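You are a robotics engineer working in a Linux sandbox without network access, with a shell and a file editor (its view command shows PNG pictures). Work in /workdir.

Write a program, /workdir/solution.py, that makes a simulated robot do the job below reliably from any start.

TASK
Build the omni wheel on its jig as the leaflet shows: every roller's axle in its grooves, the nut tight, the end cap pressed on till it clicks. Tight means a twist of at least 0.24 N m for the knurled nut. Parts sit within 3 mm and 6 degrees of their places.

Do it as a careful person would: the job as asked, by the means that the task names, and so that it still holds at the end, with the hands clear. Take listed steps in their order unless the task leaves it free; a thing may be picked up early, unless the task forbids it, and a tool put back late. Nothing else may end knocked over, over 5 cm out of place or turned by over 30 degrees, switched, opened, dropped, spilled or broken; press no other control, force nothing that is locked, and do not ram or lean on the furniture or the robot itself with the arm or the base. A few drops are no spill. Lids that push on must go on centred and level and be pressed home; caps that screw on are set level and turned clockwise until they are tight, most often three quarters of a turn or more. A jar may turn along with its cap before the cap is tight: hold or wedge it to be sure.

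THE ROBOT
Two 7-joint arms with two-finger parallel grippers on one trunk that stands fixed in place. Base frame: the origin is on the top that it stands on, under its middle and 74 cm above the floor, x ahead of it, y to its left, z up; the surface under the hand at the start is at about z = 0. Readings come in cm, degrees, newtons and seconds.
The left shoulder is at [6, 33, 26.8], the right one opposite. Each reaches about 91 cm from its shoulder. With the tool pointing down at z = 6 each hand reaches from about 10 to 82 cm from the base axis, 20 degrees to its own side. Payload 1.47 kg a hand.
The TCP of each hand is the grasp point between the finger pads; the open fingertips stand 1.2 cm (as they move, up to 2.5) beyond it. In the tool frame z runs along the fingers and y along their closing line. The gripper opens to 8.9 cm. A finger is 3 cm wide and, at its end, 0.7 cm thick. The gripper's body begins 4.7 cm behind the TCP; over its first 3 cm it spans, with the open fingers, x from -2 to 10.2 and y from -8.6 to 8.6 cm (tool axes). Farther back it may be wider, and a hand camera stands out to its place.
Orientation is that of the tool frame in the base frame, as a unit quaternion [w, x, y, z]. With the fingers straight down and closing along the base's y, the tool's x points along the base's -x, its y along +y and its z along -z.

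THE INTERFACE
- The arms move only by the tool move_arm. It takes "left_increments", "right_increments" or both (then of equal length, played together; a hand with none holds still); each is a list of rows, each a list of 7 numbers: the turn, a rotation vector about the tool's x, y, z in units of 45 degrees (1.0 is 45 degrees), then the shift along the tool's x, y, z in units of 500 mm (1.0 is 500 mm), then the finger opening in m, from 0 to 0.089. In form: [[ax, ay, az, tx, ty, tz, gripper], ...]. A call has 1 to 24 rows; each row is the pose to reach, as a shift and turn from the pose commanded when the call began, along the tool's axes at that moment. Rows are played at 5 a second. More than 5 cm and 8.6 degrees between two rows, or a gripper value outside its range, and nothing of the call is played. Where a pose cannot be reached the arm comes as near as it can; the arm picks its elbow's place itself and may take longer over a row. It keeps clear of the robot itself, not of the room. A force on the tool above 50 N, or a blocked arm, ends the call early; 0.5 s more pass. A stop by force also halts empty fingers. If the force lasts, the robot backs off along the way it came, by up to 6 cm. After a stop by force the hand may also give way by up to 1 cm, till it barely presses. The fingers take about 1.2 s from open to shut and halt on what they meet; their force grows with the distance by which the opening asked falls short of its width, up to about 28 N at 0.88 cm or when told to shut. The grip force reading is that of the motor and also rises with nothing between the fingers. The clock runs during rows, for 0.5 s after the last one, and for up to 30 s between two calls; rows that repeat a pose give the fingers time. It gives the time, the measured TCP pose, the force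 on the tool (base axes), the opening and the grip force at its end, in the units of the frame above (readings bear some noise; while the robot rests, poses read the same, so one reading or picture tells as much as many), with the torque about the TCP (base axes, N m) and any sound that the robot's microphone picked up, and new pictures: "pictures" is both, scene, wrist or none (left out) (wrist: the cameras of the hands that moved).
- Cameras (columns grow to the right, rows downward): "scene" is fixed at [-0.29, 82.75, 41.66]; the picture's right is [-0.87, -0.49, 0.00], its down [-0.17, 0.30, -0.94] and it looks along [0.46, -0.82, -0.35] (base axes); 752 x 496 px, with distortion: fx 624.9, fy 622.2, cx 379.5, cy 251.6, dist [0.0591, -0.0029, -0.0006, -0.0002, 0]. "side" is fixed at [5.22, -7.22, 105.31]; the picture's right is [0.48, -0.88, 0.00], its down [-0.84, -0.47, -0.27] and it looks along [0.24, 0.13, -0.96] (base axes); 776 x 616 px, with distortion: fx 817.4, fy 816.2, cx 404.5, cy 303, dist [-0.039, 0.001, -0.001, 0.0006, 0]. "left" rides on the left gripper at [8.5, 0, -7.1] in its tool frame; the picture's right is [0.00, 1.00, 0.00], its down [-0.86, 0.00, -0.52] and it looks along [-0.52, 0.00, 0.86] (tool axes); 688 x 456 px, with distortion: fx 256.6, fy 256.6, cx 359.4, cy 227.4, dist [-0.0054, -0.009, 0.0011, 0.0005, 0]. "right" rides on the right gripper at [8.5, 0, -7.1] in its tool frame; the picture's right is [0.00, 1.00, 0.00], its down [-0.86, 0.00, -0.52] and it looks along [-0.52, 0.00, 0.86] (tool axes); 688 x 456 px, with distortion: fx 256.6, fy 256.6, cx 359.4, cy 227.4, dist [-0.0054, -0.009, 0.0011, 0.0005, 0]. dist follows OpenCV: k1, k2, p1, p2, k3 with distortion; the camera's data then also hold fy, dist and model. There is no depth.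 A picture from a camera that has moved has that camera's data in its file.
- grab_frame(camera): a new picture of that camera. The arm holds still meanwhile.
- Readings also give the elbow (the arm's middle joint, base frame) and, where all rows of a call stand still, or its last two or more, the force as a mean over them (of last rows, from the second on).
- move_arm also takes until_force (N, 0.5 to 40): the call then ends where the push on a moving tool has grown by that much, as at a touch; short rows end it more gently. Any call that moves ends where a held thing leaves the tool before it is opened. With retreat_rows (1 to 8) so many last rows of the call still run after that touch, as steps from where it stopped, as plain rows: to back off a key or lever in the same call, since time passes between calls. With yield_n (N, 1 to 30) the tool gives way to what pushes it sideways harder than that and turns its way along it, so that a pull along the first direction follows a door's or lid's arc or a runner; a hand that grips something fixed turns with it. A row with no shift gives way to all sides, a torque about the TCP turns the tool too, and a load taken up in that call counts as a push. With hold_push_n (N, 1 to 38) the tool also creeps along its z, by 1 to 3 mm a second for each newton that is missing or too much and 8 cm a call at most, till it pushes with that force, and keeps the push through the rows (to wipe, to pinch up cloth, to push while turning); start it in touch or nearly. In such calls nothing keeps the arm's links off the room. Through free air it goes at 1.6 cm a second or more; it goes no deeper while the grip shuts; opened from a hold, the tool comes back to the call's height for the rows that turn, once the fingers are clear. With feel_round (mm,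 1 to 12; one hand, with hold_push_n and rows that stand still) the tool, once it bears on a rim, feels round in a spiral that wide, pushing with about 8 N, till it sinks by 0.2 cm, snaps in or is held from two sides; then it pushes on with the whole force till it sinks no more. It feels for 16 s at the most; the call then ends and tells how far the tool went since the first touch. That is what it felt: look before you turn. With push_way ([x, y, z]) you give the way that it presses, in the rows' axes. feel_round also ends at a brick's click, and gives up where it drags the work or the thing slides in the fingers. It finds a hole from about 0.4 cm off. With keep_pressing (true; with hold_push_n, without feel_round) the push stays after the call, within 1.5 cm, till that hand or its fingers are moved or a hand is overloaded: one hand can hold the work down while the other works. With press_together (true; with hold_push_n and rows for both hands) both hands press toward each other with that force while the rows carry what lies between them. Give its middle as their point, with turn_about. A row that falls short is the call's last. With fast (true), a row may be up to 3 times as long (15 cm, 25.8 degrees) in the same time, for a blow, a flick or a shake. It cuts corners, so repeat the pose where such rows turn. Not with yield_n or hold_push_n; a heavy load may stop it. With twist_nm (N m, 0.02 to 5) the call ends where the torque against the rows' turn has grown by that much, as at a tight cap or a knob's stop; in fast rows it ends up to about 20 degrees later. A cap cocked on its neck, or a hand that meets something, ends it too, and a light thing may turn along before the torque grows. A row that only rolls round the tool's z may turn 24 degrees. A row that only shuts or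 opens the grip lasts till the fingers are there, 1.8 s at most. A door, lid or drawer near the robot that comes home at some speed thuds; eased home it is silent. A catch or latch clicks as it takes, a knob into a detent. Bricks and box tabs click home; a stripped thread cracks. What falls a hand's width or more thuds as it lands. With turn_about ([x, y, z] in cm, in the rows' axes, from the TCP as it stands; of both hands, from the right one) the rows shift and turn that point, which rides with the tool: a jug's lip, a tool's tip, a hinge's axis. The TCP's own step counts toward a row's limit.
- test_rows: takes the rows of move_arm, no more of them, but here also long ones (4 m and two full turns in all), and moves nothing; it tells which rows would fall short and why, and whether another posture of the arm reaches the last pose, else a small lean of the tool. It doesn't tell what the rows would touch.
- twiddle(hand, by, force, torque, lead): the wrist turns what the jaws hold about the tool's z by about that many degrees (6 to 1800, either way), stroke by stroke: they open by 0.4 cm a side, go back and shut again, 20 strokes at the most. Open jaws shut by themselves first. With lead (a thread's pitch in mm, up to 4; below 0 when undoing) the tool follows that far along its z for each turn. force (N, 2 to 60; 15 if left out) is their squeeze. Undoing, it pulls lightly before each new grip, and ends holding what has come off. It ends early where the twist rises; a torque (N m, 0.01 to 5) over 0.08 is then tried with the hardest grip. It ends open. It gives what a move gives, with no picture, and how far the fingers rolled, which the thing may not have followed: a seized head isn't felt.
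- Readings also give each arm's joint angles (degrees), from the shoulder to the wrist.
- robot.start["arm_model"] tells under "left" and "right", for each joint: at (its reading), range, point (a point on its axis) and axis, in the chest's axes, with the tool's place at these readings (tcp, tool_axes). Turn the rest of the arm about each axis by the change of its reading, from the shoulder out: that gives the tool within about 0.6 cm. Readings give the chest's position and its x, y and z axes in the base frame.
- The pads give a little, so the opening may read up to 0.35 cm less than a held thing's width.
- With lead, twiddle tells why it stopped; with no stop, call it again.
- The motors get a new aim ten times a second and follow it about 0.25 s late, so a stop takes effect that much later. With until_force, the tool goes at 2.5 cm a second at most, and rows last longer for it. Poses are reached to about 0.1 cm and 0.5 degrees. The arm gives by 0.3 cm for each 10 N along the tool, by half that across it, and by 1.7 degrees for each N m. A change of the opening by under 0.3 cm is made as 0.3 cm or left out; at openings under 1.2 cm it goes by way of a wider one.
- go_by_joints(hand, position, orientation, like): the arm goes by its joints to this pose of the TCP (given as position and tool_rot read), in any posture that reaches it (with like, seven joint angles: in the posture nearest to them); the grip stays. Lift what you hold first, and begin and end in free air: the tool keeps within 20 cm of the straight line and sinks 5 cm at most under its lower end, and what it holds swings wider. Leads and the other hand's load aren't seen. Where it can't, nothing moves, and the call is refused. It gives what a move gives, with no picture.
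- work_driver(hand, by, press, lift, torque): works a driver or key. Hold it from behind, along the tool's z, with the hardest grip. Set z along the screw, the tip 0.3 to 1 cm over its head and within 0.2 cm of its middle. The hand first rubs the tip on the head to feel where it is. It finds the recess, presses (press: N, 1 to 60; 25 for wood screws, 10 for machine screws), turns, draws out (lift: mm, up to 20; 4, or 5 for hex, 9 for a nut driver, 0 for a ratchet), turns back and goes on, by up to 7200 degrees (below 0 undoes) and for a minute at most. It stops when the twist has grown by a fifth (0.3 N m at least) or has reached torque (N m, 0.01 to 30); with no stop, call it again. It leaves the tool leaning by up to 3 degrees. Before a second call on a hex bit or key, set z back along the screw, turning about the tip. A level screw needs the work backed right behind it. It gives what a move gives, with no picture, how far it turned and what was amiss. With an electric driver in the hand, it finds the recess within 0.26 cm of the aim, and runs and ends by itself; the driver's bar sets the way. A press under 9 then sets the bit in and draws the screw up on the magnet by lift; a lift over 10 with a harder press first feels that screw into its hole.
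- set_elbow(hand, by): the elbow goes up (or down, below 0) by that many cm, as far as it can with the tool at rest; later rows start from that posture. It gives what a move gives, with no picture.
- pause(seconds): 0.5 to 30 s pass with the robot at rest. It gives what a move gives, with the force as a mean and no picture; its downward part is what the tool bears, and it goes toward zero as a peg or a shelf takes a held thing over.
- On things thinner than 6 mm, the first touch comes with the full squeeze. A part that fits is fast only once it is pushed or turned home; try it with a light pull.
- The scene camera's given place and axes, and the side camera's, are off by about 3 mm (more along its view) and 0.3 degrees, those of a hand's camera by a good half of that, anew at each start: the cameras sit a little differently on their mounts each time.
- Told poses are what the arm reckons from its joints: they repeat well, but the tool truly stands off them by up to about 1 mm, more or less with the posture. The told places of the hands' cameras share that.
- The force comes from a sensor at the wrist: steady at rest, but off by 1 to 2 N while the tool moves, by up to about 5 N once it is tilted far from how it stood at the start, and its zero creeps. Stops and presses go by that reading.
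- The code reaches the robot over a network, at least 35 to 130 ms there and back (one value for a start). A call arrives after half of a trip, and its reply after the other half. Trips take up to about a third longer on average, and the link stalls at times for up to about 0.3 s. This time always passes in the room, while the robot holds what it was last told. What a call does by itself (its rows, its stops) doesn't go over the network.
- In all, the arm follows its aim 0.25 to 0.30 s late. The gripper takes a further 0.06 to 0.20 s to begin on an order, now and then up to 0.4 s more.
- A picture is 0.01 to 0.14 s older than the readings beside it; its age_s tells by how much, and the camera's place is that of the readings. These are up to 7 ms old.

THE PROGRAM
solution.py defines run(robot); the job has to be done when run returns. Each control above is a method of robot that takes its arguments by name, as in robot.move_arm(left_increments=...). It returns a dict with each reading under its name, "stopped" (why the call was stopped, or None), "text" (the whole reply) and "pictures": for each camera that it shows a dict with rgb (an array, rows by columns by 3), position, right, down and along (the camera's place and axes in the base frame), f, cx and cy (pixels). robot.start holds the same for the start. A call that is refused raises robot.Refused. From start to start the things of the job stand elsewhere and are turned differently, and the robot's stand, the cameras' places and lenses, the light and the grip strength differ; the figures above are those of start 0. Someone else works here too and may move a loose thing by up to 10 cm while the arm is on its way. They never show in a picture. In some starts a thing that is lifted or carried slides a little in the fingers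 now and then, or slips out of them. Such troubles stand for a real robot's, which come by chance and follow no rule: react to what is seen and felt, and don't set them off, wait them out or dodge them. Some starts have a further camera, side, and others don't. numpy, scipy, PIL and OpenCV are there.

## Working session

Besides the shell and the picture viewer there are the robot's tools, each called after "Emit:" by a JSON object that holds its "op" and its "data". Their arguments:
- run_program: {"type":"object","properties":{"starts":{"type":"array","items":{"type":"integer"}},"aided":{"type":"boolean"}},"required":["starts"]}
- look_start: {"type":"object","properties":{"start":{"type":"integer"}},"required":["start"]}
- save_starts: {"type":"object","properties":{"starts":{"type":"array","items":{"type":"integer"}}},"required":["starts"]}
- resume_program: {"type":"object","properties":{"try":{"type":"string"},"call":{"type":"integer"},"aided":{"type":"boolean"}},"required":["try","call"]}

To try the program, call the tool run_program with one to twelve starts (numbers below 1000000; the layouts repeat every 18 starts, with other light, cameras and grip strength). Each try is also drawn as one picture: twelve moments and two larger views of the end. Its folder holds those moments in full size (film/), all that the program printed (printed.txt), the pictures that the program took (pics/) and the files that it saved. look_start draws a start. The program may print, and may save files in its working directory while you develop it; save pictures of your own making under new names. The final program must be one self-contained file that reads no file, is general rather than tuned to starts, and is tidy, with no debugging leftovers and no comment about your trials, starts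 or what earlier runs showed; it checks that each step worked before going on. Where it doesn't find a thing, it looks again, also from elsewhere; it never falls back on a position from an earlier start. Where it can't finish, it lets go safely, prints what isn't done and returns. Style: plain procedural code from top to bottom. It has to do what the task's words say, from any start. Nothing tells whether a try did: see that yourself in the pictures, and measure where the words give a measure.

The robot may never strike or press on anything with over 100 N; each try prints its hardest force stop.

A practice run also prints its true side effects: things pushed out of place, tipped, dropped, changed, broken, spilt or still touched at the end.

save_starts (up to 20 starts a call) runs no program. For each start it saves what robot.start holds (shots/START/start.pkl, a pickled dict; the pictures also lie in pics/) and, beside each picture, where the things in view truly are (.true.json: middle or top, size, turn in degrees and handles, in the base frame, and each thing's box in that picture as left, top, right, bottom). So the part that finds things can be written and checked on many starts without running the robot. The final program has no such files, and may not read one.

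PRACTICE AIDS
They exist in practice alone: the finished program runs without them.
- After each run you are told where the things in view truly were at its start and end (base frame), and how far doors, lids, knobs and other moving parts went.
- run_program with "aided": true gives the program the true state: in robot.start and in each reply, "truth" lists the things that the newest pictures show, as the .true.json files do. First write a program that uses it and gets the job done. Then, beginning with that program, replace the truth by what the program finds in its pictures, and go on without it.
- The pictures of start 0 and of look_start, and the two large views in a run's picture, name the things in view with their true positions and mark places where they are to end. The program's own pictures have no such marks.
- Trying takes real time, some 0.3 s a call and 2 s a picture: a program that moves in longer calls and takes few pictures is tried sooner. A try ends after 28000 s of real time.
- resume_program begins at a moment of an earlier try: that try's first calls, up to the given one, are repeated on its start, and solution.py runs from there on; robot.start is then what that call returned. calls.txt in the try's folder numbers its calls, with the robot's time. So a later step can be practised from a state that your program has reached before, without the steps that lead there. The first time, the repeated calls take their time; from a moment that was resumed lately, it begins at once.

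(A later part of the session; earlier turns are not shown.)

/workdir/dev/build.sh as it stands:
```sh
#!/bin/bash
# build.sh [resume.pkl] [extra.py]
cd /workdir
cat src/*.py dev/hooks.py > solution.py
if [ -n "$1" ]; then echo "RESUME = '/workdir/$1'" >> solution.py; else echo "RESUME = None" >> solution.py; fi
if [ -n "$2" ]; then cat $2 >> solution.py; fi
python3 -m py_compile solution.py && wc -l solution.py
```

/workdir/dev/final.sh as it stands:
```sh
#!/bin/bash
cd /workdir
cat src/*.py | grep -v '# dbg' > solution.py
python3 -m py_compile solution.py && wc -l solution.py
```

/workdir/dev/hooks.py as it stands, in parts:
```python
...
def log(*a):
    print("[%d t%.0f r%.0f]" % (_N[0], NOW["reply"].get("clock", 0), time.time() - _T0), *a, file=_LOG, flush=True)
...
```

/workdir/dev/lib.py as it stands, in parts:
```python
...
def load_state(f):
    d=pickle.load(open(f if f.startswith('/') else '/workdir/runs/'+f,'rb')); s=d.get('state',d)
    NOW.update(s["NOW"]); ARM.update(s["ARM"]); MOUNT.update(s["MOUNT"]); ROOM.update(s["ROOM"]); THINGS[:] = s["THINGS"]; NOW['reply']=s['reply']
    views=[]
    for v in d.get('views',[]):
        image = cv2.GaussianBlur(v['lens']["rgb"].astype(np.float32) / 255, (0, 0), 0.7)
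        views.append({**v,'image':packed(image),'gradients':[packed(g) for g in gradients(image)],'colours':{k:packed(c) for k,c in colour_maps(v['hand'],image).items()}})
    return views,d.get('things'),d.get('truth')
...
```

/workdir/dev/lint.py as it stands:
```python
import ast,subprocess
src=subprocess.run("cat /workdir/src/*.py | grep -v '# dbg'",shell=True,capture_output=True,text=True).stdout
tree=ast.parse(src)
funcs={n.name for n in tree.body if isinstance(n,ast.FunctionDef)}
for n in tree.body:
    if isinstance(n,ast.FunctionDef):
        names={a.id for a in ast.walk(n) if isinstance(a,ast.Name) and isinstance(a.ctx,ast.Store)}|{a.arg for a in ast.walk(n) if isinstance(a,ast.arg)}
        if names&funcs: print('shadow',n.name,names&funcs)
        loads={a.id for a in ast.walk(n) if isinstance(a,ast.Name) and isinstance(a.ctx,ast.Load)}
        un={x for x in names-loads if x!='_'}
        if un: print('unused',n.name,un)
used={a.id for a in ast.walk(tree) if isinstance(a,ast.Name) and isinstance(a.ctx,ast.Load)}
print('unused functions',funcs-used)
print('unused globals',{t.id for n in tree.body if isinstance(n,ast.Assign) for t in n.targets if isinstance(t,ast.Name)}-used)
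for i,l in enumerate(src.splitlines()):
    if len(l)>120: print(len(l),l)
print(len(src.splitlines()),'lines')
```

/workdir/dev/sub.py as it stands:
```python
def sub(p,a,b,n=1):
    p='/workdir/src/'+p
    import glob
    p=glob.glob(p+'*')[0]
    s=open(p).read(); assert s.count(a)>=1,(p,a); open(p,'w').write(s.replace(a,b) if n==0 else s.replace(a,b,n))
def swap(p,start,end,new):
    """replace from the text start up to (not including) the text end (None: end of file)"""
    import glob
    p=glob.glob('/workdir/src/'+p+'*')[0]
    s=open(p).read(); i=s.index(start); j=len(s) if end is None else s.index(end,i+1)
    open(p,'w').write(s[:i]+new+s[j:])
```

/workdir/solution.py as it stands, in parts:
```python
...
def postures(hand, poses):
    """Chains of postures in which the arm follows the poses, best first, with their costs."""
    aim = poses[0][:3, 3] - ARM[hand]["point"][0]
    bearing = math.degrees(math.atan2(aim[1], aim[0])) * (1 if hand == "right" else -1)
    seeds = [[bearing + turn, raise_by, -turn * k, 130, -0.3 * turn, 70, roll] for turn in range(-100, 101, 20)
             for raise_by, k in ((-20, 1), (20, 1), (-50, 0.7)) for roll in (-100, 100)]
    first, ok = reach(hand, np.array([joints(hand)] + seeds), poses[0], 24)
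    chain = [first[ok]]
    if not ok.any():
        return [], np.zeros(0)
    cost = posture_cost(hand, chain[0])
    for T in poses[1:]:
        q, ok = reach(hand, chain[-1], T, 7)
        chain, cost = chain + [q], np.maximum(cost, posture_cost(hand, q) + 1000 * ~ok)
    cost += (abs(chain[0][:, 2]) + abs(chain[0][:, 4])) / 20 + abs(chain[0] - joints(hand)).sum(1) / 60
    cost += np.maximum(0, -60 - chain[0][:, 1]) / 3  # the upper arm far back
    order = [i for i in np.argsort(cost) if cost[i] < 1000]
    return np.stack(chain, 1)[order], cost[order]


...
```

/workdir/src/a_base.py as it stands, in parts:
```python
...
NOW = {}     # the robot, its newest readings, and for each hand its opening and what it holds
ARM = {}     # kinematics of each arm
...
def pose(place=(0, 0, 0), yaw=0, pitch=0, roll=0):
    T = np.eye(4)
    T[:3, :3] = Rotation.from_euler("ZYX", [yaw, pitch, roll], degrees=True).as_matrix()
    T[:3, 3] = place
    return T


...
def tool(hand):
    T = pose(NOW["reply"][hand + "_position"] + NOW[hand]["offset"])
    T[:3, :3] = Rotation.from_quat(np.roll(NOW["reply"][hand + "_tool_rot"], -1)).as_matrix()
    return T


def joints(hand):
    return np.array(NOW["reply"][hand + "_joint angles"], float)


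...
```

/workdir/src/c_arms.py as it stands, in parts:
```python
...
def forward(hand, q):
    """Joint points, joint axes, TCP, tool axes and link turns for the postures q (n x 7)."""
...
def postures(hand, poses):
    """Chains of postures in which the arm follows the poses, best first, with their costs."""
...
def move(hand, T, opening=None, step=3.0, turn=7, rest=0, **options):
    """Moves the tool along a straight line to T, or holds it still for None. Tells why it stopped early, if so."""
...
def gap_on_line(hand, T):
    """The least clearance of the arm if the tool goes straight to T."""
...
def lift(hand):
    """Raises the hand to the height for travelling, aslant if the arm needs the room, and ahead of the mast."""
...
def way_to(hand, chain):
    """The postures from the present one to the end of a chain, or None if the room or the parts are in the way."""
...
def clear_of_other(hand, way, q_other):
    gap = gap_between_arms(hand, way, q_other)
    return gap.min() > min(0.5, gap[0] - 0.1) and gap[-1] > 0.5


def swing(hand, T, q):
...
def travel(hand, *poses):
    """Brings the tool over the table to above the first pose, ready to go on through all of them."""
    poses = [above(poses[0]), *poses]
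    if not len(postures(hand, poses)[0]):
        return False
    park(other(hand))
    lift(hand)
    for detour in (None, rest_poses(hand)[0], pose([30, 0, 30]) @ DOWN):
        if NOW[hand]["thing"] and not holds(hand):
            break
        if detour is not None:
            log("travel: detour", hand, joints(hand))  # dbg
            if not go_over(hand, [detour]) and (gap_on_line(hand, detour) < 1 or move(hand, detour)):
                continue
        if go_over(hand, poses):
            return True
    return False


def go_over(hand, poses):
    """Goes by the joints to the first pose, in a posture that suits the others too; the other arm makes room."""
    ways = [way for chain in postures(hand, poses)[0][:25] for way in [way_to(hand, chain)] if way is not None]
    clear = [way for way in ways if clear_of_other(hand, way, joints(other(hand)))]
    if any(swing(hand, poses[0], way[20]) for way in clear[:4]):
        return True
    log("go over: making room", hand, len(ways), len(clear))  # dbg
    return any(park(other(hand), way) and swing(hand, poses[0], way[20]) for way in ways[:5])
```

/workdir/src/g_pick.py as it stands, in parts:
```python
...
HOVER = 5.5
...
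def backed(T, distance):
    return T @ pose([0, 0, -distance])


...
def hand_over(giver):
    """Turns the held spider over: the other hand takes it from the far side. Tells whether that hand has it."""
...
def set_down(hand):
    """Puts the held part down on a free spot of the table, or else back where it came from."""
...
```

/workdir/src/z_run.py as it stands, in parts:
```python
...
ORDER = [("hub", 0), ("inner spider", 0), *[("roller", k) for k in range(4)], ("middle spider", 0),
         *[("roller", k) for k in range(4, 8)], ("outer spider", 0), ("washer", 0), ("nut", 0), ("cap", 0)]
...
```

```bash
cd /workdir && grep -v "      aim\|REFUSED" runs/051_start247/log.txt | cut -c1-230 | awk 'NR>12' | grep -v "detect\|turn in seat" | head -150; sed -n 28,80p runs/051_start247/joints.txt | grep left
```

```text
[168 t380 r46] go over: making room left 25 0
[173 t392 r56] travel: detour left [ 101.   -66.1  -78.5  122.  -149.8  -45.4   -5.2]
[173 t392 r57] go over: making room left 20 20
[179 t407 r70] go over: making room left 25 0
[184 t418 r79] travel: detour left [ -33.8  -12.2   24.1  112.  -175.   -79.3  -11.1]
[184 t418 r81] go over: making room left 25 25
[190 t434 r93] go over: making room left 25 0
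[190 t434 r94]   spot [ 22. -22.   0.] cost 12
[190 t434 r94] go over: making room left 25 0
[190 t434 r94] travel: detour left [ -80.7  -28.8  111.2   85.7 -153.1  -83.9   30. ]
[190 t434 r97] go over: making room left 14 14
[196 t445 r105] go over: making room left 20 0
[201 t452 r111] travel: detour left [ -48.   -14.    35.1  112.  -171.9  -79.7  -15.2]
[201 t452 r113] go over: making room left 25 25
[207 t462 r120] go over: making room left 25 0
[207 t462 r121]   spot [ 17. -22.   0.] cost 48
[207 t462 r121] go over: making room left 25 0
[207 t462 r122] travel: detour left [ -77.4  -33.7  102.1   86.7 -147.   -86.2   24.5]
[207 t462 r124] go over: making room left 15 15
[213 t473 r131] go over: making room left 25 0
[218 t484 r141] travel: detour left [ -50.2  -14.4   36.6  112.  -171.3  -79.8  -16.1]
[218 t484 r142] go over: making room left 25 25
[224 t499 r159] go over: making room left 25 0
[224 t499 r160]   spot [ 17. -22.   0.] cost 36
[224 t499 r160] go over: making room left 25 0
[224 t499 r160] travel: detour left [ -77.9  -33.7  102.8   86.4 -147.1  -86.1   24.7]
[224 t499 r162] go over: making room left 15 15
[230 t509 r169] go over: making room left 25 0
[235 t521 r179] travel: detour left [ -50.2  -14.5   36.5  112.1 -171.3  -79.8  -16.1]
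[235 t521 r180] go over: making room left 25 25
[241 t535 r191] go over: making room left 25 0
[241 t535 r192]   spot [ 25. -25.   0.] cost 11
[241 t535 r192] go over: making room left 25 0
[241 t535 r192] travel: detour left [ -77.7  -33.6  102.7   86.6 -147.2  -86.1   24.8]
[241 t535 r195] go over: making room left 15 15
[247 t546 r202] go over: making room left 21 0
[252 t552 r208] travel: detour left [ -50.4  -14.5   36.7  112.1 -171.3  -79.8  -16.1]
[252 t552 r210] go over: making room left 25 25
[258 t561 r218] go over: making room left 25 0
[258 t561 r218]   spot [ 25. -25.   0.] cost 10
[258 t561 r219] go over: making room left 25 0
[258 t561 r219] travel: detour left [ -77.9  -33.8  102.6   86.3 -147.   -86.2   24.7]
[258 t561 r222] go over: making room left 15 15
[264 t571 r229] go over: making room left 18 0
[269 t578 r236] travel: detour left [ -50.3  -14.4   36.7  112.  -171.3  -79.8  -16.1]
[269 t578 r237] go over: making room left 25 25
[275 t588 r246] go over: making room left 25 0
[275 t588 r247]   spot [ 21. -26.   0.] cost 17
[275 t588 r247] go over: making room left 25 0
[275 t588 r247] travel: detour left [ -77.8  -34.1  102.2   86.5 -146.7  -86.3   24.4]
[275 t588 r250] go over: making room left 15 15
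[281 t598 r258] go over: making room left 22 0
[286 t609 r267] travel: detour left [ -50.4  -14.4   36.8  112.  -171.3  -79.8  -16.1]
[286 t609 r269] go over: making room left 25 25
[292 t624 r281] go over: making room left 25 0
[292 t624 r281]   spot [ 21. -26.   0.] cost 19
[292 t624 r281] go over: making room left 25 0
[292 t624 r282] travel: detour left [ -77.6  -33.8  102.4   86.5 -146.9  -86.2   24.6]
[292 t624 r285] go over: making room left 15 15
[298 t634 r292] go over: making room left 14 0
[303 t645 r302] travel: detour left [ -50.2  -14.4   36.6  112.1 -171.4  -79.8  -16.1]
[303 t645 r303] go over: making room left 25 25
[309 t660 r315] go over: making room left 25 0
[309 t660 r316]   spot [ 16. -26.   0.] cost 1000
[309 t660 r316]   spot [ 16. -26.   0.] cost 1000
[309 t660 r316]   spot [35. 39.  0.] cost 11
[309 t660 r319] go over: making room left 19 19
[314 t667 r323] travel: detour left [ -77.5  -33.8  102.2   86.6 -146.9  -86.2   24.5]
[314 t667 r325] go over: making room left 15 15
[320 t675 r334] go over: making room left 25 25
[325 t680 r338] travel: detour left [ -50.3  -14.4   36.7  112.  -171.3  -79.8  -16.1]
[325 t680 r340] go over: making room left 25 25
[331 t690 r348] go over: making room left 19 19
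[336 t695 r354]   spot [35. 39.  0.] cost 11
[336 t695 r355] go over: making room left 17 17
[341 t700 r361] travel: detour left [ -77.4  -33.8  102.1   86.7 -146.9  -86.2   24.4]
[341 t700 r362] go over: making room left 15 15
[347 t710 r371] go over: making room left 25 25
[352 t715 r376] travel: detour left [ -50.2  -14.4   36.7  112.  -171.4  -79.9  -16. ]
[352 t715 r378] go over: making room left 25 25
[358 t724 r387] go over: making room left 17 17
[363 t729 r391]   spot [50. 34.  0.] cost 10
[363 t729 r391] go over: making room left 0 0
[363 t729 r391] travel: detour left [ -77.5  -33.7  102.2   86.6 -147.   -86.3   24.5]
[363 t729 r394] go over: making room left 15 15
[369 t739 r402] go over: making room left 0 0
[369 t739 r402] travel: detour left [ -48.2  -13.9   35.3  111.9 -171.9  -79.8  -15.2]
[369 t739 r403] go over: making room left 25 25
[375 t747 r411] go over: making room left 0 0
[375 t747 r411]   spot [50. 34.  0.] cost 9
[375 t747 r411] go over: making room left 0 0
[375 t747 r411] travel: detour left [ -77.9  -33.1  103.6   86.5 -147.8  -85.6   25.5]
[375 t747 r413] go over: making room left 14 14
[381 t756 r420] go over: making room left 0 0
[381 t756 r420] travel: detour left [ -50.3  -14.3   36.7  111.9 -171.3  -79.8  -16. ]
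[381 t756 r421] go over: making room left 25 25
[387 t764 r428] go over: making room left 0 0
[387 t764 r428]   spot [47. 37.  0.] cost 9
[387 t764 r429] go over: making room left 0 0
[387 t764 r429] travel: detour left [ -77.7  -34.   102.3   86.4 -146.7  -86.3   24.5]
[387 t764 r430] go over: making room left 15 15
[393 t773 r437] go over: making room left 0 0
[393 t773 r437] travel: detour left [ -50.4  -14.5   36.7  112.  -171.3  -79.9  -16.2]
[393 t773 r439] go over: making room left 25 25
[399 t782 r447] go over: making room left 0 0
[399 t782 r447]   spot [47. 37.  0.] cost 9
[399 t782 r447] go over: making room left 0 0
[399 t782 r447] travel: detour left [ -77.7  -33.8  102.3   86.5 -146.9  -86.3   24.5]
[399 t782 r449] go over: making room left 15 15
[405 t792 r457] go over: making room left 0 0
[405 t792 r457] travel: detour left [ -48.7  -14.1   35.6  112.  -171.7  -79.8  -15.5]
[405 t792 r458] go over: making room left 25 25
[411 t801 r466] go over: making room left 0 0
[411 t801 r466]   spot [39. 40.  0.] cost 9
[411 t801 r468] go over: making room left 12 12
[416 t806 r473] travel: detour left [ -77.8  -33.2  103.4   86.5 -147.7  -85.8   25.3]
[416 t806 r475] go over: making room left 14 14
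[422 t814 r485] go over: making room left 25 25
[427 t820 r490] travel: detour left [ -48.4  -14.    35.4  111.9 -171.8  -79.8  -15.3]
[427 t820 r491] go over: making room left 25 25
[433 t829 r501] go over: making room left 12 12
[438 t834 r506]   spot [39. 40.  0.] cost 9
[438 t834 r507] go over: making room left 12 12
[443 t840 r512] travel: detour left [ -77.9  -33.   103.5   86.5 -147.9  -85.7   25.3]
[443 t840 r514] go over: making room left 14 14
[449 t849 r524] go over: making room left 25 25
[454 t854 r529] travel: detour left [ -48.5  -14.    35.5  111.8 -171.8  -79.8  -15.3]
[454 t854 r530] go over: making room left 25 25
[460 t861 r537]       move_arm stopped=stopped in row 5 (left hand): the held thing left the tool; the commanded pose is now the measured one | heard: thud | stopped in row 5 (left hand): the held thing left the tool; the commande
[460 t861 r537]   spot [44. 40.  0.] cost 7
[460 t861 r537] LOST inner spider (31.97 23.26 32.06 y-180.0 t179.7)
[467 t871 r559] accept inner spider (38.59 22.19 0.89 y30.1 t9.0) 0.68
[467 t871 r559] checkpoint step1
[467 t871 r560] plan hub (36.58 -0.72 0.00 y27.1 t0.0) cost 9 left (array([ 0. , -0. ,  5.3]), array([-0.,  0., -0.]), 3.77, '')
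[473 t893 r572] pick (36.58 -0.72 0.00 y27.1 t0.0) -> (36.56 -0.70 0.00 y29.6 t0.0) merit 0.61 | true-est [ 0.04 -0.   -0.03] dyaw -1.6 tilt 0
[476 t899 r575] gripped F [1.0, -0.5, 0.7] M [0.01, 0.13, 0.01] w 2.20 24.4 [-0.03 -0.04 -0.01 -0.03  0.11 -0.18]
[481 t907 r583]   grip [ 0.13  0.    0.01 -0.37  2.65 -0.71] merit 0.62 0 | true-est [-0.02  0.02  0.04] dyaw -1.0 tilt 0
[481 t907 r583]   wheel [-0.03 -0.   -0.  ] top [-0.03 -0.   -0.  ] 
[484 t910 r586]   grip [ 0.05  0.02  0.   -0.17  0.17 -0.75] merit 0.58 0 | true-est [ 0.02 -0.01  0.03] dyaw -1.0 tilt 3
[484 t910 r586]   wheel [-0.03  0.01  0.  ] top [-0.03  0.01  0.  ] 
[486 t912 r588]   miss [ 0.05  0.03  0.01 -0.06 -0.18  0.01]
[487 t914 r589]       move_arm stopped=stopped in row 9 (left hand): the force on the tool changed by as much as was asked; the commanded pose now lies on the row's line, as far along as the tool got | stopped in row 9 (left hand)
[487 t914 r589]   lowered to 1.25 True F [0.0, 0.2, 0.7] M [0.03, 0.15, 0.02] w 2.20
[488 t914 r591]   grip [-0.03  0.01 -0.01 -0.04 -0.25 -0.18] merit 0.60 0 | true-est [-0.03  0.05  0.01] dyaw -1.4 tilt 3
[489 t917 r592]   push to 1.25 F [-1.0, 2.0, 5.3] M [0.14, 0.17, 0.02] w 2.20
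[490 t918 r593]       move_arm stopped=stopped in row 3 (left hand): the force on the tool changed by as much as was asked; the commanded pose now lies on the row's line, as far along as the tool got | stopped in row 3 (left hand)
[490 t918 r593]   lowered to 1.20 True F [0.2, 0.2, -0.4] M [0.01, 0.16, 0.01] w 2.20
[491 t918 r595]   grip [-0.02  0.   -0.01 -0.01 -0.26  0.02] merit 0.57 0 | true-est [-0.03  0.02 -0.04] dyaw -1.4 tilt 3
[492 t924 r599]   wiggle to 0.12 F [-0.3, 0.8, 3.6] M [0.11, 0.29, 0.01] w 2.20
[493 t926 r600]       move_arm stopped=stopped in row 4 (left hand): the force on the tool changed by as much as was asked; the commanded pose now lies on the row's line, as far along as the tool got | stopped in row 4 (left hand)
179 move_arm left -34.0 -12.2 24.3 111.9 -174.9 -79.4 -11.2 gap 10.6 off 0 
190 move_arm left -80.7 -28.8 111.2 85.7 -153.1 -83.9 30.0 gap 10.6 off 0 
196 move_arm left -48.0 -14.0 35.1 112.0 -171.9 -79.7 -15.2 gap 10.3 off 0 
207 move_arm left -77.4 -33.7 102.1 86.7 -147.0 -86.2 24.5 gap 10.6 off 0 
213 move_arm left -50.2 -14.4 36.6 112.0 -171.3 -79.9 -16.0 gap 10.1 off 0 
```

```bash
cd /workdir && python3 - <<'EOF'
exec(open('dev/sub.py').read())
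sub('c_', """            if not go_over(hand, [detour]) and (gap_on_line(hand, detour) < 1 or move(hand, detour)):
""", """            if not go_over(hand, [detour]):
""")
EOF
diff -r src /tmp/src_bak10 && echo same; ls runs/051_start247/*.pkl | head -5; grep -n "^4[56][0-9] \|^47[0-5] " runs/051_start247/joints.txt | grep left; grep "^5[56][0-9] " runs/050_start247/joints.txt | grep left; cat > /tmp/t1.py <<'EOF'
exec(open('/workdir/dev/lib.py').read())
load_state('051_start247/d159_over.pkl')
print(ARM['left']['range'])
print(joints('left'), joints('right'))
T=backed(tool('left'),14-HOVER)
for ql in ([-104.4,68.7,140.9,130.6,-38.1,108.1,-134.5],[39.1,-48.5,-27.1,133.9,-19.9,91.1,-159.9]):
    NOW['reply']['left_joint angles']=ql
    NOW['reply']['right_joint angles']=[-13.8,-25.0,0.9,144.1,84.0,101.7,60.4]
    for name,TT in (('T',T),('T180',T@pose(yaw=180))):
        ch,co=postures('left',[TT])
        print(name,ql)
        for c,k in list(zip(ch,co))[:40:2]:
            w=way_to('left',c)
            print('  ',c[0].round(),round(k,1),w is not None, w is not None and clear_of_other('left',w,joints('right')))
EOF
python3 /tmp/t1.py
```

```text
same
runs/051_start247/c467.pkl
runs/051_start247/c500.pkl
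runs/051_start247/d145_over.pkl
runs/051_start247/d159_over.pkl
runs/051_start247/d467_search.pkl
319:460 move_arm left -43.2 -17.4 49.9 112.6 -166.7 -79.3 2.8 gap 8.1 off 0 
320:461 go_by_joints left 20.2 -3.9 17.1 110.4 16.4 94.4 -144.8 gap 10.6 off 11 
321:462 move_arm left 20.1 -3.8 17.1 110.4 16.4 94.4 -144.8 gap 10.6 off 0 
322:464 go_by_joints left 22.1 -18.5 -3.3 124.3 7.3 98.5 -161.2 gap 10.6 off 0 
323:466 go_by_joints left 60.0 -38.6 -50.3 125.1 -19.4 107.3 -158.7 gap 10.6 off 1 
324:468 go_by_joints left 48.2 -1.0 -0.6 122.9 0.1 58.1 -105.5 gap 10.6 off 1 
325:469 move_arm left 47.5 7.2 0.1 129.6 0.1 43.2 -105.5 gap 10.6 off 0 
326:470 move_arm left 42.2 9.4 -2.6 123.8 0.7 46.8 -114.0 gap 10.6 off 0 
327:472 move_arm left 46.5 7.2 1.3 129.7 -0.2 43.1 -105.1 gap 10.6 off 0 
328:474 move_arm left 46.4 10.9 1.3 130.8 -0.3 38.5 -102.6 gap 10.6 off 0 
329:475 move_arm left 46.3 14.1 1.5 131.5 -0.5 34.4 -102.4 gap 10.3 off 0 
564 move_arm left 78.1 37.3 -63.8 118.8 -136.4 -51.9 44.5 gap 10.6 off 0 
566 move_arm left 75.8 38.8 -61.0 119.7 -133.8 -49.3 42.4 gap 10.1 off 0 
567 move_arm left 76.0 38.5 -61.1 119.9 -133.9 -49.2 42.4 gap 10.2 off 0 
568 move_arm left 78.1 37.0 -63.8 119.0 -136.3 -51.6 44.4 gap 10.6 off 0 
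569 move_arm left 82.3 34.2 -69.0 116.9 -140.8 -56.2 48.2 gap 10.6 off 0 
[[-175. -116. -175.   -3. -175.  -95. -175.]
 [ 175.  118.  175.  181.  175.  178.  175.]]
[ 106.8  -64.8  -78.6  122.5 -147.4  -39.5   -7. ] [ -1.8 -25.   16.6 143.1 102.6  81.6  60.8]
T [-104.4, 68.7, 140.9, 130.6, -38.1, 108.1, -134.5]
   [-104.   88.  116.  149.   12.   43. -163.] 11.0 True True
   [-27. -23.   5. 142.  80. 110. 149.] 16.3 True True
   [-33. -23.  11. 142.  81. 112. 148.] 16.4 True True
   [-49. -25.  23. 141.  84. 118. 148.] 16.9 True True
   [-53. -26.  27. 141.  85. 120. 148.] 17.0 True True
   [ -4. -24. -14. 142.  77. 102. 150.] 17.3 True True
   [-71. -31.  40. 141.  89. 129. 147.] 17.7 True True
   [-78. -35.  45. 141.  92. 135. 147.] 18.1 True True
   [-80. -36.  46. 141.  92. 136. 147.] 18.2 True True
   [-141.   38.  133.  144.   65.   80.  157.] 18.4 True True
   [ 18. -28. -32. 143.  72.  93. 152.] 18.8 False False
   [ 35. -35. -44. 143.  67.  83. 155.] 19.9 False False
   [ 38. -37. -47. 143.  66.  81. 156.] 20.1 False False
   [ 40. -38. -48. 144.  65.  79. 157.] 20.2 False False
   [ 48. -45. -52. 144.  60.  73. 160.] 20.6 False False
   [ 59. -58. -58. 146.  50.  60. 168.] 26.9 False False
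   [  95.   40. -131.  141.   95.  141.  147.] 27.2 False False
   [  78.  -92.  -65.  150.    5.   43. -158.] 27.7 False False
   [  73.  -83.  -63.  149.   20.   45. -170.] 32.6 False False
   [  80.  -97.  -65.  150.   -2.   43. -153.] 55.4 False False
T180 [-104.4, 68.7, 140.9, 130.6, -38.1, 108.1, -134.5]
   [-25. -23.   3. 142.  80. 109. -31.] 13.2 True True
   [-15. -23.  -5. 142.  79. 106. -31.] 13.5 True True
   [-38. -23.  15. 142.  82. 114. -32.] 13.6 True True
   [-49. -25.  24. 141.  84. 119. -32.] 13.9 True True
   [-58. -27.  30. 141.  86. 122. -33.] 14.2 True True
   [-63. -28.  34. 141.  87. 125. -33.] 14.4 True True
   [-76. -34.  43. 141.  91. 133. -33.] 14.9 True True
   [-78. -35.  45. 141.  92. 135. -33.] 15.1 True True
   [ 10. -26. -26. 142.  74.  96. -29.] 15.3 True True
   [ 12. -26. -27. 142.  74.  96. -28.] 15.4 False False
   [-85. -39.  49. 141.  95. 140. -33.] 15.5 True True
   [-86. -40.  50. 141.  95. 141. -32.] 15.5 True True
   [ 21. -29. -34. 143.  72.  92. -27.] 16.0 False False
   [ 24. -30. -37. 143.  71.  90. -27.] 16.2 False False
   [ 29. -32. -40. 143.  69.  87. -26.] 16.5 False False
   [ 37. -36. -46. 143.  66.  81. -24.] 17.1 False False
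   [ 38. -37. -46. 143.  66.  81. -24.] 17.1 False False
   [ 41. -39. -48. 144.  64.  78. -23.] 17.3 False False
   [ 51. -48. -54. 145.  57.  69. -18.] 17.8 False False
   [ 54. -52. -56. 145.  55.  66. -16.] 17.9 False False
T [39.1, -48.5, -27.1, 133.9, -19.9, 91.1, -159.9]
   [  8. -25. -24. 142.  74.  97. 151.] 12.9 True True
   [ 18. -28. -32. 143.  72.  93. 152.] 12.9 True True
   [ -6. -23. -13. 142.  77. 103. 150.] 13.0 True True
   [ 29. -32. -40. 143.  69.  87. 154.] 13.1 True True
   [ 35. -35. -44. 143.  67.  83. 156.] 13.1 True True
   [ 39. -38. -47. 144.  65.  80. 157.] 13.2 True True
   [ 41. -39. -48. 144.  64.  79. 157.] 13.2 True True
   [-27. -23.   5. 142.  80. 110. 149.] 13.6 True True
   [-33. -23.  11. 142.  81. 112. 148.] 14.2 True True
   [-49. -25.  23. 141.  84. 118. 148.] 15.5 True True
   [-53. -26.  27. 141.  85. 120. 148.] 15.9 True True
   [-104.   88.  116.  149.   12.   43. -164.] 16.3 False False
   [-71. -31.  40. 141.  89. 129. 147.] 17.4 True True
   [-80. -36.  46. 141.  92. 136. 147.] 18.2 True True
   [ 59. -58. -58. 146.  50.  60. 168.] 19.5 True True
   [ 61. -60. -58. 146.  47.  58. 169.] 22.7 True True
   [  95.   40. -131.  141.   95.  141.  147.] 23.4 True True
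   [-135.   42.  129.  144.   62.   75.  159.] 23.7 False False
   [  73.  -83.  -63.  149.   20.   45. -170.] 24.4 True True
   [  80.  -97.  -65.  150.   -2.   43. -153.] 47.5 True True
T180 [39.1, -48.5, -27.1, 133.9, -19.9, 91.1, -159.9]
   [ 12. -26. -27. 142.  74.  96. -28.] 9.8 True True
   [ 10. -26. -25. 142.  74.  97. -29.] 9.9 True True
   [ 21. -29. -34. 143.  72.  92. -27.] 9.9 True True
   [ -1. -24. -16. 142.  76. 101. -30.] 10.0 True True
   [ -5. -23. -13. 142.  77. 103. -30.] 10.0 True True
   [-12. -23.  -7. 142.  78. 105. -30.] 10.0 True True
   [-15. -23.  -5. 142.  79. 106. -31.] 10.1 True True
   [ 34. -35. -44. 143.  67.  83. -25.] 10.1 True True
   [ 37. -36. -46. 143.  66.  81. -24.] 10.2 True True
   [ 38. -37. -46. 143.  66.  81. -24.] 10.2 True True
   [ 41. -39. -48. 144.  64.  78. -23.] 10.2 True True
   [-25. -23.   3. 142.  80. 109. -31.] 10.4 True True
   [ 53. -50. -55. 145.  56.  67. -17.] 10.5 True True
   [ 58. -57. -57. 146.  50.  61. -13.] 10.7 True True
   [-28. -23.   6. 142.  81. 111. -31.] 10.7 True True
   [-38. -23.  15. 142.  82. 114. -32.] 11.6 True True
   [-58. -27.  30. 141.  86. 122. -33.] 13.3 True True
   [-63. -28.  34. 141.  87. 125. -33.] 13.7 True True
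   [-78. -35.  45. 141.  92. 135. -33.] 15.0 True True
   [-85. -39.  49. 141.  95. 140. -33.] 15.6 True True
```

```bash
cd /workdir && grep -n "^def pose" -A10 src/a_base.py && grep -n "^def " src/a_base.py && python3 - <<'EOF'
exec(open('dev/sub.py').read())
sub('c_', """    if any(swing(hand, poses[0], way[20]) for way in clear[:4]):
        return True
""", """    if any(swing(hand, poses[0], way[20]) for way in clear[:4]):
        return True
    if clear and joints(hand)[5] < 0:  # a wrist that is bent the wrong way only comes round in short swings
        for q in clear[0][4:20:4]:
            _, _, place, axes, _ = forward(hand, q[None])
            swing(hand, np.r_[np.c_[axes[0], place[0]], [[0, 0, 0, 1]]], q)
        return swing(hand, poses[0], clear[0][20])
""")
EOF
cat > dev/x_flip3.py <<'EOF'

_build_wheel = build_wheel
_travel = travel
def travel(hand, *poses):
    if time.time() - _T0 > 200: raise SystemExit
    return _travel(hand, *poses)
def build_wheel():
    hand = "left"
    lift(hand)
    ok = hand_over(hand)
    log("handed", ok)
    if ok:
        hand = "right"
        ok = hand_over(hand)
        log("handed back", ok)
        hand = "left" if ok else "right"
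    set_down(hand)
    ORDER[0:] = []
    _build_wheel()
EOF
dev/build.sh runs/048_start247/d139_grooves.pkl dev/x_flip3.py
```

```text
24:def pose(place=(0, 0, 0), yaw=0, pitch=0, roll=0):
25-    T = np.eye(4)
26-    T[:3, :3] = Rotation.from_euler("ZYX", [yaw, pitch, roll], degrees=True).as_matrix()
27-    T[:3, 3] = place
28-    return T
29-
30-
31-def put(T, points):
32-    return np.asarray(points) @ T[:3, :3].T + T[:3, 3]
33-
34-
24:def pose(place=(0, 0, 0), yaw=0, pitch=0, roll=0):
31:def put(T, points):
35:def nudged(T, step, axes=np.eye(3)):
44:def raised(T, height):
48:def step_between(A, B, axes=np.eye(3)):
54:def yaw_of(T):
58:def tool(hand):
64:def joints(hand):
68:def width(hand):
72:def other(hand):
76:def known(kind):
80:def built(kind=None):
84:def loose(kind=None):
2033 solution.py
```

Emit:
{"op": "resume_program", "data": {"try": "048_start247", "call": 139, "aided": true}}

```text
start 247: the program ran to its end; ended at 430 s after 67 calls; force stops 0; side effects: none; picture: runs/052_start247/film.png
truly, at the start (base frame, cm): drive hub middle [36.6, -0.7, 4.5], turned -62.0 degrees; inner spider middle [5.9, -16.6, 0.8], turned 46.0 degrees; middle spider middle [34.2, -14.2, 1.5], turned -91.0 degrees; outer spider middle [43.4, -31.9, 0.5], turned -126.0 degrees; clamp washer middle [39.1, 17.1, 1.2], turned -74.0 degrees; roller middle [21.0, 26.7, 2.0], turned -88.0 degrees; roller middle [21.2, 22.1, 2.0], turned -88.0 degrees; roller middle [12.2, 7.2, 1.4], turned -101.0 degrees; roller middle [21.5, 12.9, 2.0], turned -88.0 degrees; roller middle [30.9, 28.7, 2.0], turned -93.0 degrees; roller middle [9.0, 18.9, 1.4], turned 137.0 degrees; roller middle [16.0, 2.1, 1.4], turned 91.0 degrees; roller middle [19.2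, -12.1, 1.4], turned -87.0 degrees; knurled nut middle [40.2, 29.9, 0.7], turned -126.0 degrees; end cap middle [9.3, -2.9, 0.8], turned -63.0 degrees; washer rest middle [39.1, 17.1, 0.9], turned -74.0 degrees
truly, at the end (base frame, cm): drive hub middle [36.6, -0.7, 4.5], turned -62.0 degrees; inner spider middle [22.1, -22.1, 0.8], turned 90.0 degrees; middle spider middle [34.2, -14.2, 1.5], turned -91.0 degrees; outer spider middle [43.4, -31.9, 0.5], turned -126.0 degrees; clamp washer middle [39.1, 17.1, 1.2], turned -74.0 degrees; roller middle [21.0, 26.7, 2.0], turned -88.0 degrees; roller middle [21.2, 22.1, 2.0], turned -88.0 degrees; roller middle [12.2, 7.2, 1.4], turned -101.0 degrees; roller middle [21.5, 12.9, 2.0], turned -88.0 degrees; roller middle [30.9, 28.7, 2.0], turned -93.0 degrees; roller middle [9.0, 18.9, 1.4], turned 137.0 degrees; roller middle [37.0, 6.8, 1.4], turned 90.0 degrees; roller middle [19.2, -12.1, 1.4], turned -87.0 degrees; knurled nut middle [40.2, 29.9, 0.7], turned -126.0 degrees; end cap middle [9.3, -2.9, 0.8], turned -63.0 degrees; roller holder middle [30.5, 21.8, 1.1], turned -93.0 degrees
The wheel is built.
```

```bash
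cd /workdir && grep -v "      aim" runs/052_start247/log.txt | cut -c1-230 | awk 'NR>11' | grep -v "detect\|turn in seat" | head -60; sed -n 24,80p runs/052_start247/joints.txt
```

```text
[167 t380 r46]   spot [ 22. -22.   0.] cost 9
[168 t384 r48] go over: making room left 25 0
[169 t391 r54]       REFUSED go_by_joints it found no way there; nothing moved
[170 t392 r55]       REFUSED go_by_joints it found no way there; nothing moved
[171 t393 r56]       REFUSED go_by_joints it found no way there; nothing moved
[172 t394 r57]       REFUSED go_by_joints it found no way there; nothing moved
[173 t395 r58]       REFUSED go_by_joints it found no way there; nothing moved
[173 t395 r58] travel: detour left [ 101.5  -66.1  -78.8  121.9 -149.5  -45.2   -5.6]
[173 t395 r58]       REFUSED go_by_joints it found no way there; nothing moved
[173 t395 r59]       REFUSED go_by_joints it found no way there; nothing moved
[173 t395 r59]       REFUSED go_by_joints it found no way there; nothing moved
[173 t395 r59]       REFUSED go_by_joints it found no way there; nothing moved
[175 t398 r61]       NOTE posture go_by_joints left [  74.4  -41.8  -63.9  118.6 -116.2   -8.2  -32.6] gap 5.3 asked [  85.  -63.  -62.  126. -102.   13.  -61.]
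[175 t398 r61]       REFUSED go_by_joints it found no way there; nothing moved
[175 t398 r62]       REFUSED go_by_joints it found no way there; nothing moved
[175 t398 r62]       REFUSED go_by_joints it found no way there; nothing moved
[175 t398 r62] travel: detour left [  74.4  -41.8  -63.9  118.6 -116.2   -8.2  -32.6]
[175 t398 r62]       REFUSED go_by_joints it found no way there; nothing moved
[175 t398 r63]       REFUSED go_by_joints it found no way there; nothing moved
[175 t398 r63]       REFUSED go_by_joints it found no way there; nothing moved
[175 t398 r63]       REFUSED go_by_joints it found no way there; nothing moved
[183 t415 r77]   grip [-0.03  0.02  0.08 -0.07 -0.22  0.1 ] merit 0.79 0 | true-est [ 0.09 -0.05 -0.01] dyaw -0.1 tilt 0
[185 t421 r81]       move_arm stopped=stopped in row 11 (left hand): the force on the tool changed by as much as was asked; the commanded pose now lies on the row's line, as far along as the tool got | stopped in row 11 (left hand
[185 t421 r81]   set down [ 0.06 -0.08  0.05 -0.11  0.07  0.06] F [1.0, -0.2, 0.9] M [0.09, 0.14, 0.02] w 4.80
165 move_arm right -2.9 -28.2 13.2 140.3 99.0 84.2 67.4 gap 10.6 off 0 
166 move_arm left 101.4 -66.1 -78.8 122.0 -149.6 -45.2 -5.6 gap 10.6 off 0 
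167 move_arm right -9.7 -28.6 1.0 141.2 87.0 98.3 67.2 gap 10.6 off 0 
168 go_by_joints right -37.2 -45.2 21.2 134.4 14.8 88.9 157.8 gap 8.9 off 0 
169 go_by_joints right 29.0 -46.7 -4.5 92.1 -18.9 96.4 -163.7 gap 4.6 off 1 
170 go_by_joints right 29.0 -46.7 -4.5 92.1 -18.9 96.4 -163.7 gap 4.6 off 0 
171 go_by_joints right 29.0 -46.7 -4.5 92.1 -18.9 96.4 -163.7 gap 4.6 off 0 
172 go_by_joints right 29.0 -46.7 -4.5 92.1 -18.9 96.4 -163.7 gap 4.6 off 0 
173 go_by_joints right 29.0 -46.7 -4.5 92.1 -18.9 96.4 -163.7 gap 4.6 off 0 
174 go_by_joints left 93.0 -63.7 -70.8 124.3 -122.7 -16.9 -36.1 gap 10.6 off 3 
175 go_by_joints left 74.4 -41.8 -63.9 118.6 -116.2 -8.2 -32.6 gap 5.3 off 29 
176 go_by_joints left 68.0 -34.4 -50.5 118.8 -90.9 6.0 -51.9 gap 4.1 off 2 
177 go_by_joints left 64.1 -29.6 -37.3 119.1 -67.9 23.3 -71.1 gap 5.1 off 2 
178 go_by_joints left 60.3 -24.4 -24.2 119.1 -44.9 40.7 -89.5 gap 9.5 off 2 
179 go_by_joints left 57.2 -19.0 -12.1 119.1 -22.8 57.7 -107.5 gap 10.6 off 1 
180 go_by_joints left 53.9 -13.7 0.2 119.3 -0.2 74.3 -126.0 gap 10.6 off 1 
181 go_by_joints left 73.2 21.2 0.7 93.9 -0.3 65.0 -16.4 gap 4.6 off 3 
182 move_arm left 72.3 30.2 1.7 102.4 -1.2 47.5 -15.3 gap 4.6 off 0 
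184 move_arm left 73.4 34.0 0.2 103.5 0.1 42.2 -16.2 gap 4.7 off 0 
185 move_arm left 73.4 34.8 0.3 103.3 -0.1 41.7 -16.1 gap 4.7 off 0 
186 move_arm left 73.4 34.8 0.3 103.3 -0.1 41.6 -16.1 gap 4.6 off 0 
187 move_arm left 73.2 32.5 0.4 103.2 -0.2 44.0 -16.0 gap 4.8 off 0 
188 move_arm left 73.0 28.4 0.8 102.3 -0.4 48.9 -15.9 gap 4.7 off 0 
189 move_arm left 72.0 20.8 2.0 94.6 -0.7 64.2 -15.7 gap 4.7 off 0 
190 go_by_joints left 39.1 -48.7 -27.1 134.1 -20.0 91.0 -160.0 gap 10.6 off 0 
```

```bash
cd /workdir && python3 - <<'EOF'
exec(open('dev/sub.py').read())
sub('c_', "cost += np.maximum(0, -60 - chain[0][:, 1]) / 3  # the upper arm far back", "cost += np.maximum(0, abs(chain[0][:, 1]) - 60) / 3  # the upper arm far from upright")
EOF
python3 /tmp/t1.py | head -8; rm -rf /tmp/src_bak11; cp -r src /tmp/src_bak11; dev/final.sh && python3 dev/lint.py; awk 'length>120' solution.py | head; grep -n "dbg\|log(\|draw(\|checkpoint\|open(\|pickle\|truth" solution.py | head; cp solution.py /tmp/solution_053.py
```

```text
[[-175. -116. -175.   -3. -175.  -95. -175.]
 [ 175.  118.  175.  181.  175.  178.  175.]]
[ 106.8  -64.8  -78.6  122.5 -147.4  -39.5   -7. ] [ -1.8 -25.   16.6 143.1 102.6  81.6  60.8]
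T [-104.4, 68.7, 140.9, 130.6, -38.1, 108.1, -134.5]
   [-27. -23.   5. 142.  80. 110. 149.] 16.3 True True
   [-33. -23.  11. 142.  81. 112. 148.] 16.4 True True
   [-49. -25.  23. 141.  84. 118. 148.] 16.9 True True
   [-53. -26.  27. 141.  85. 120. 148.] 17.0 True True
1870 solution.py
unused functions {'run'}
unused globals set()
1870 lines
574:    level = np.log(image + 0.03)
```

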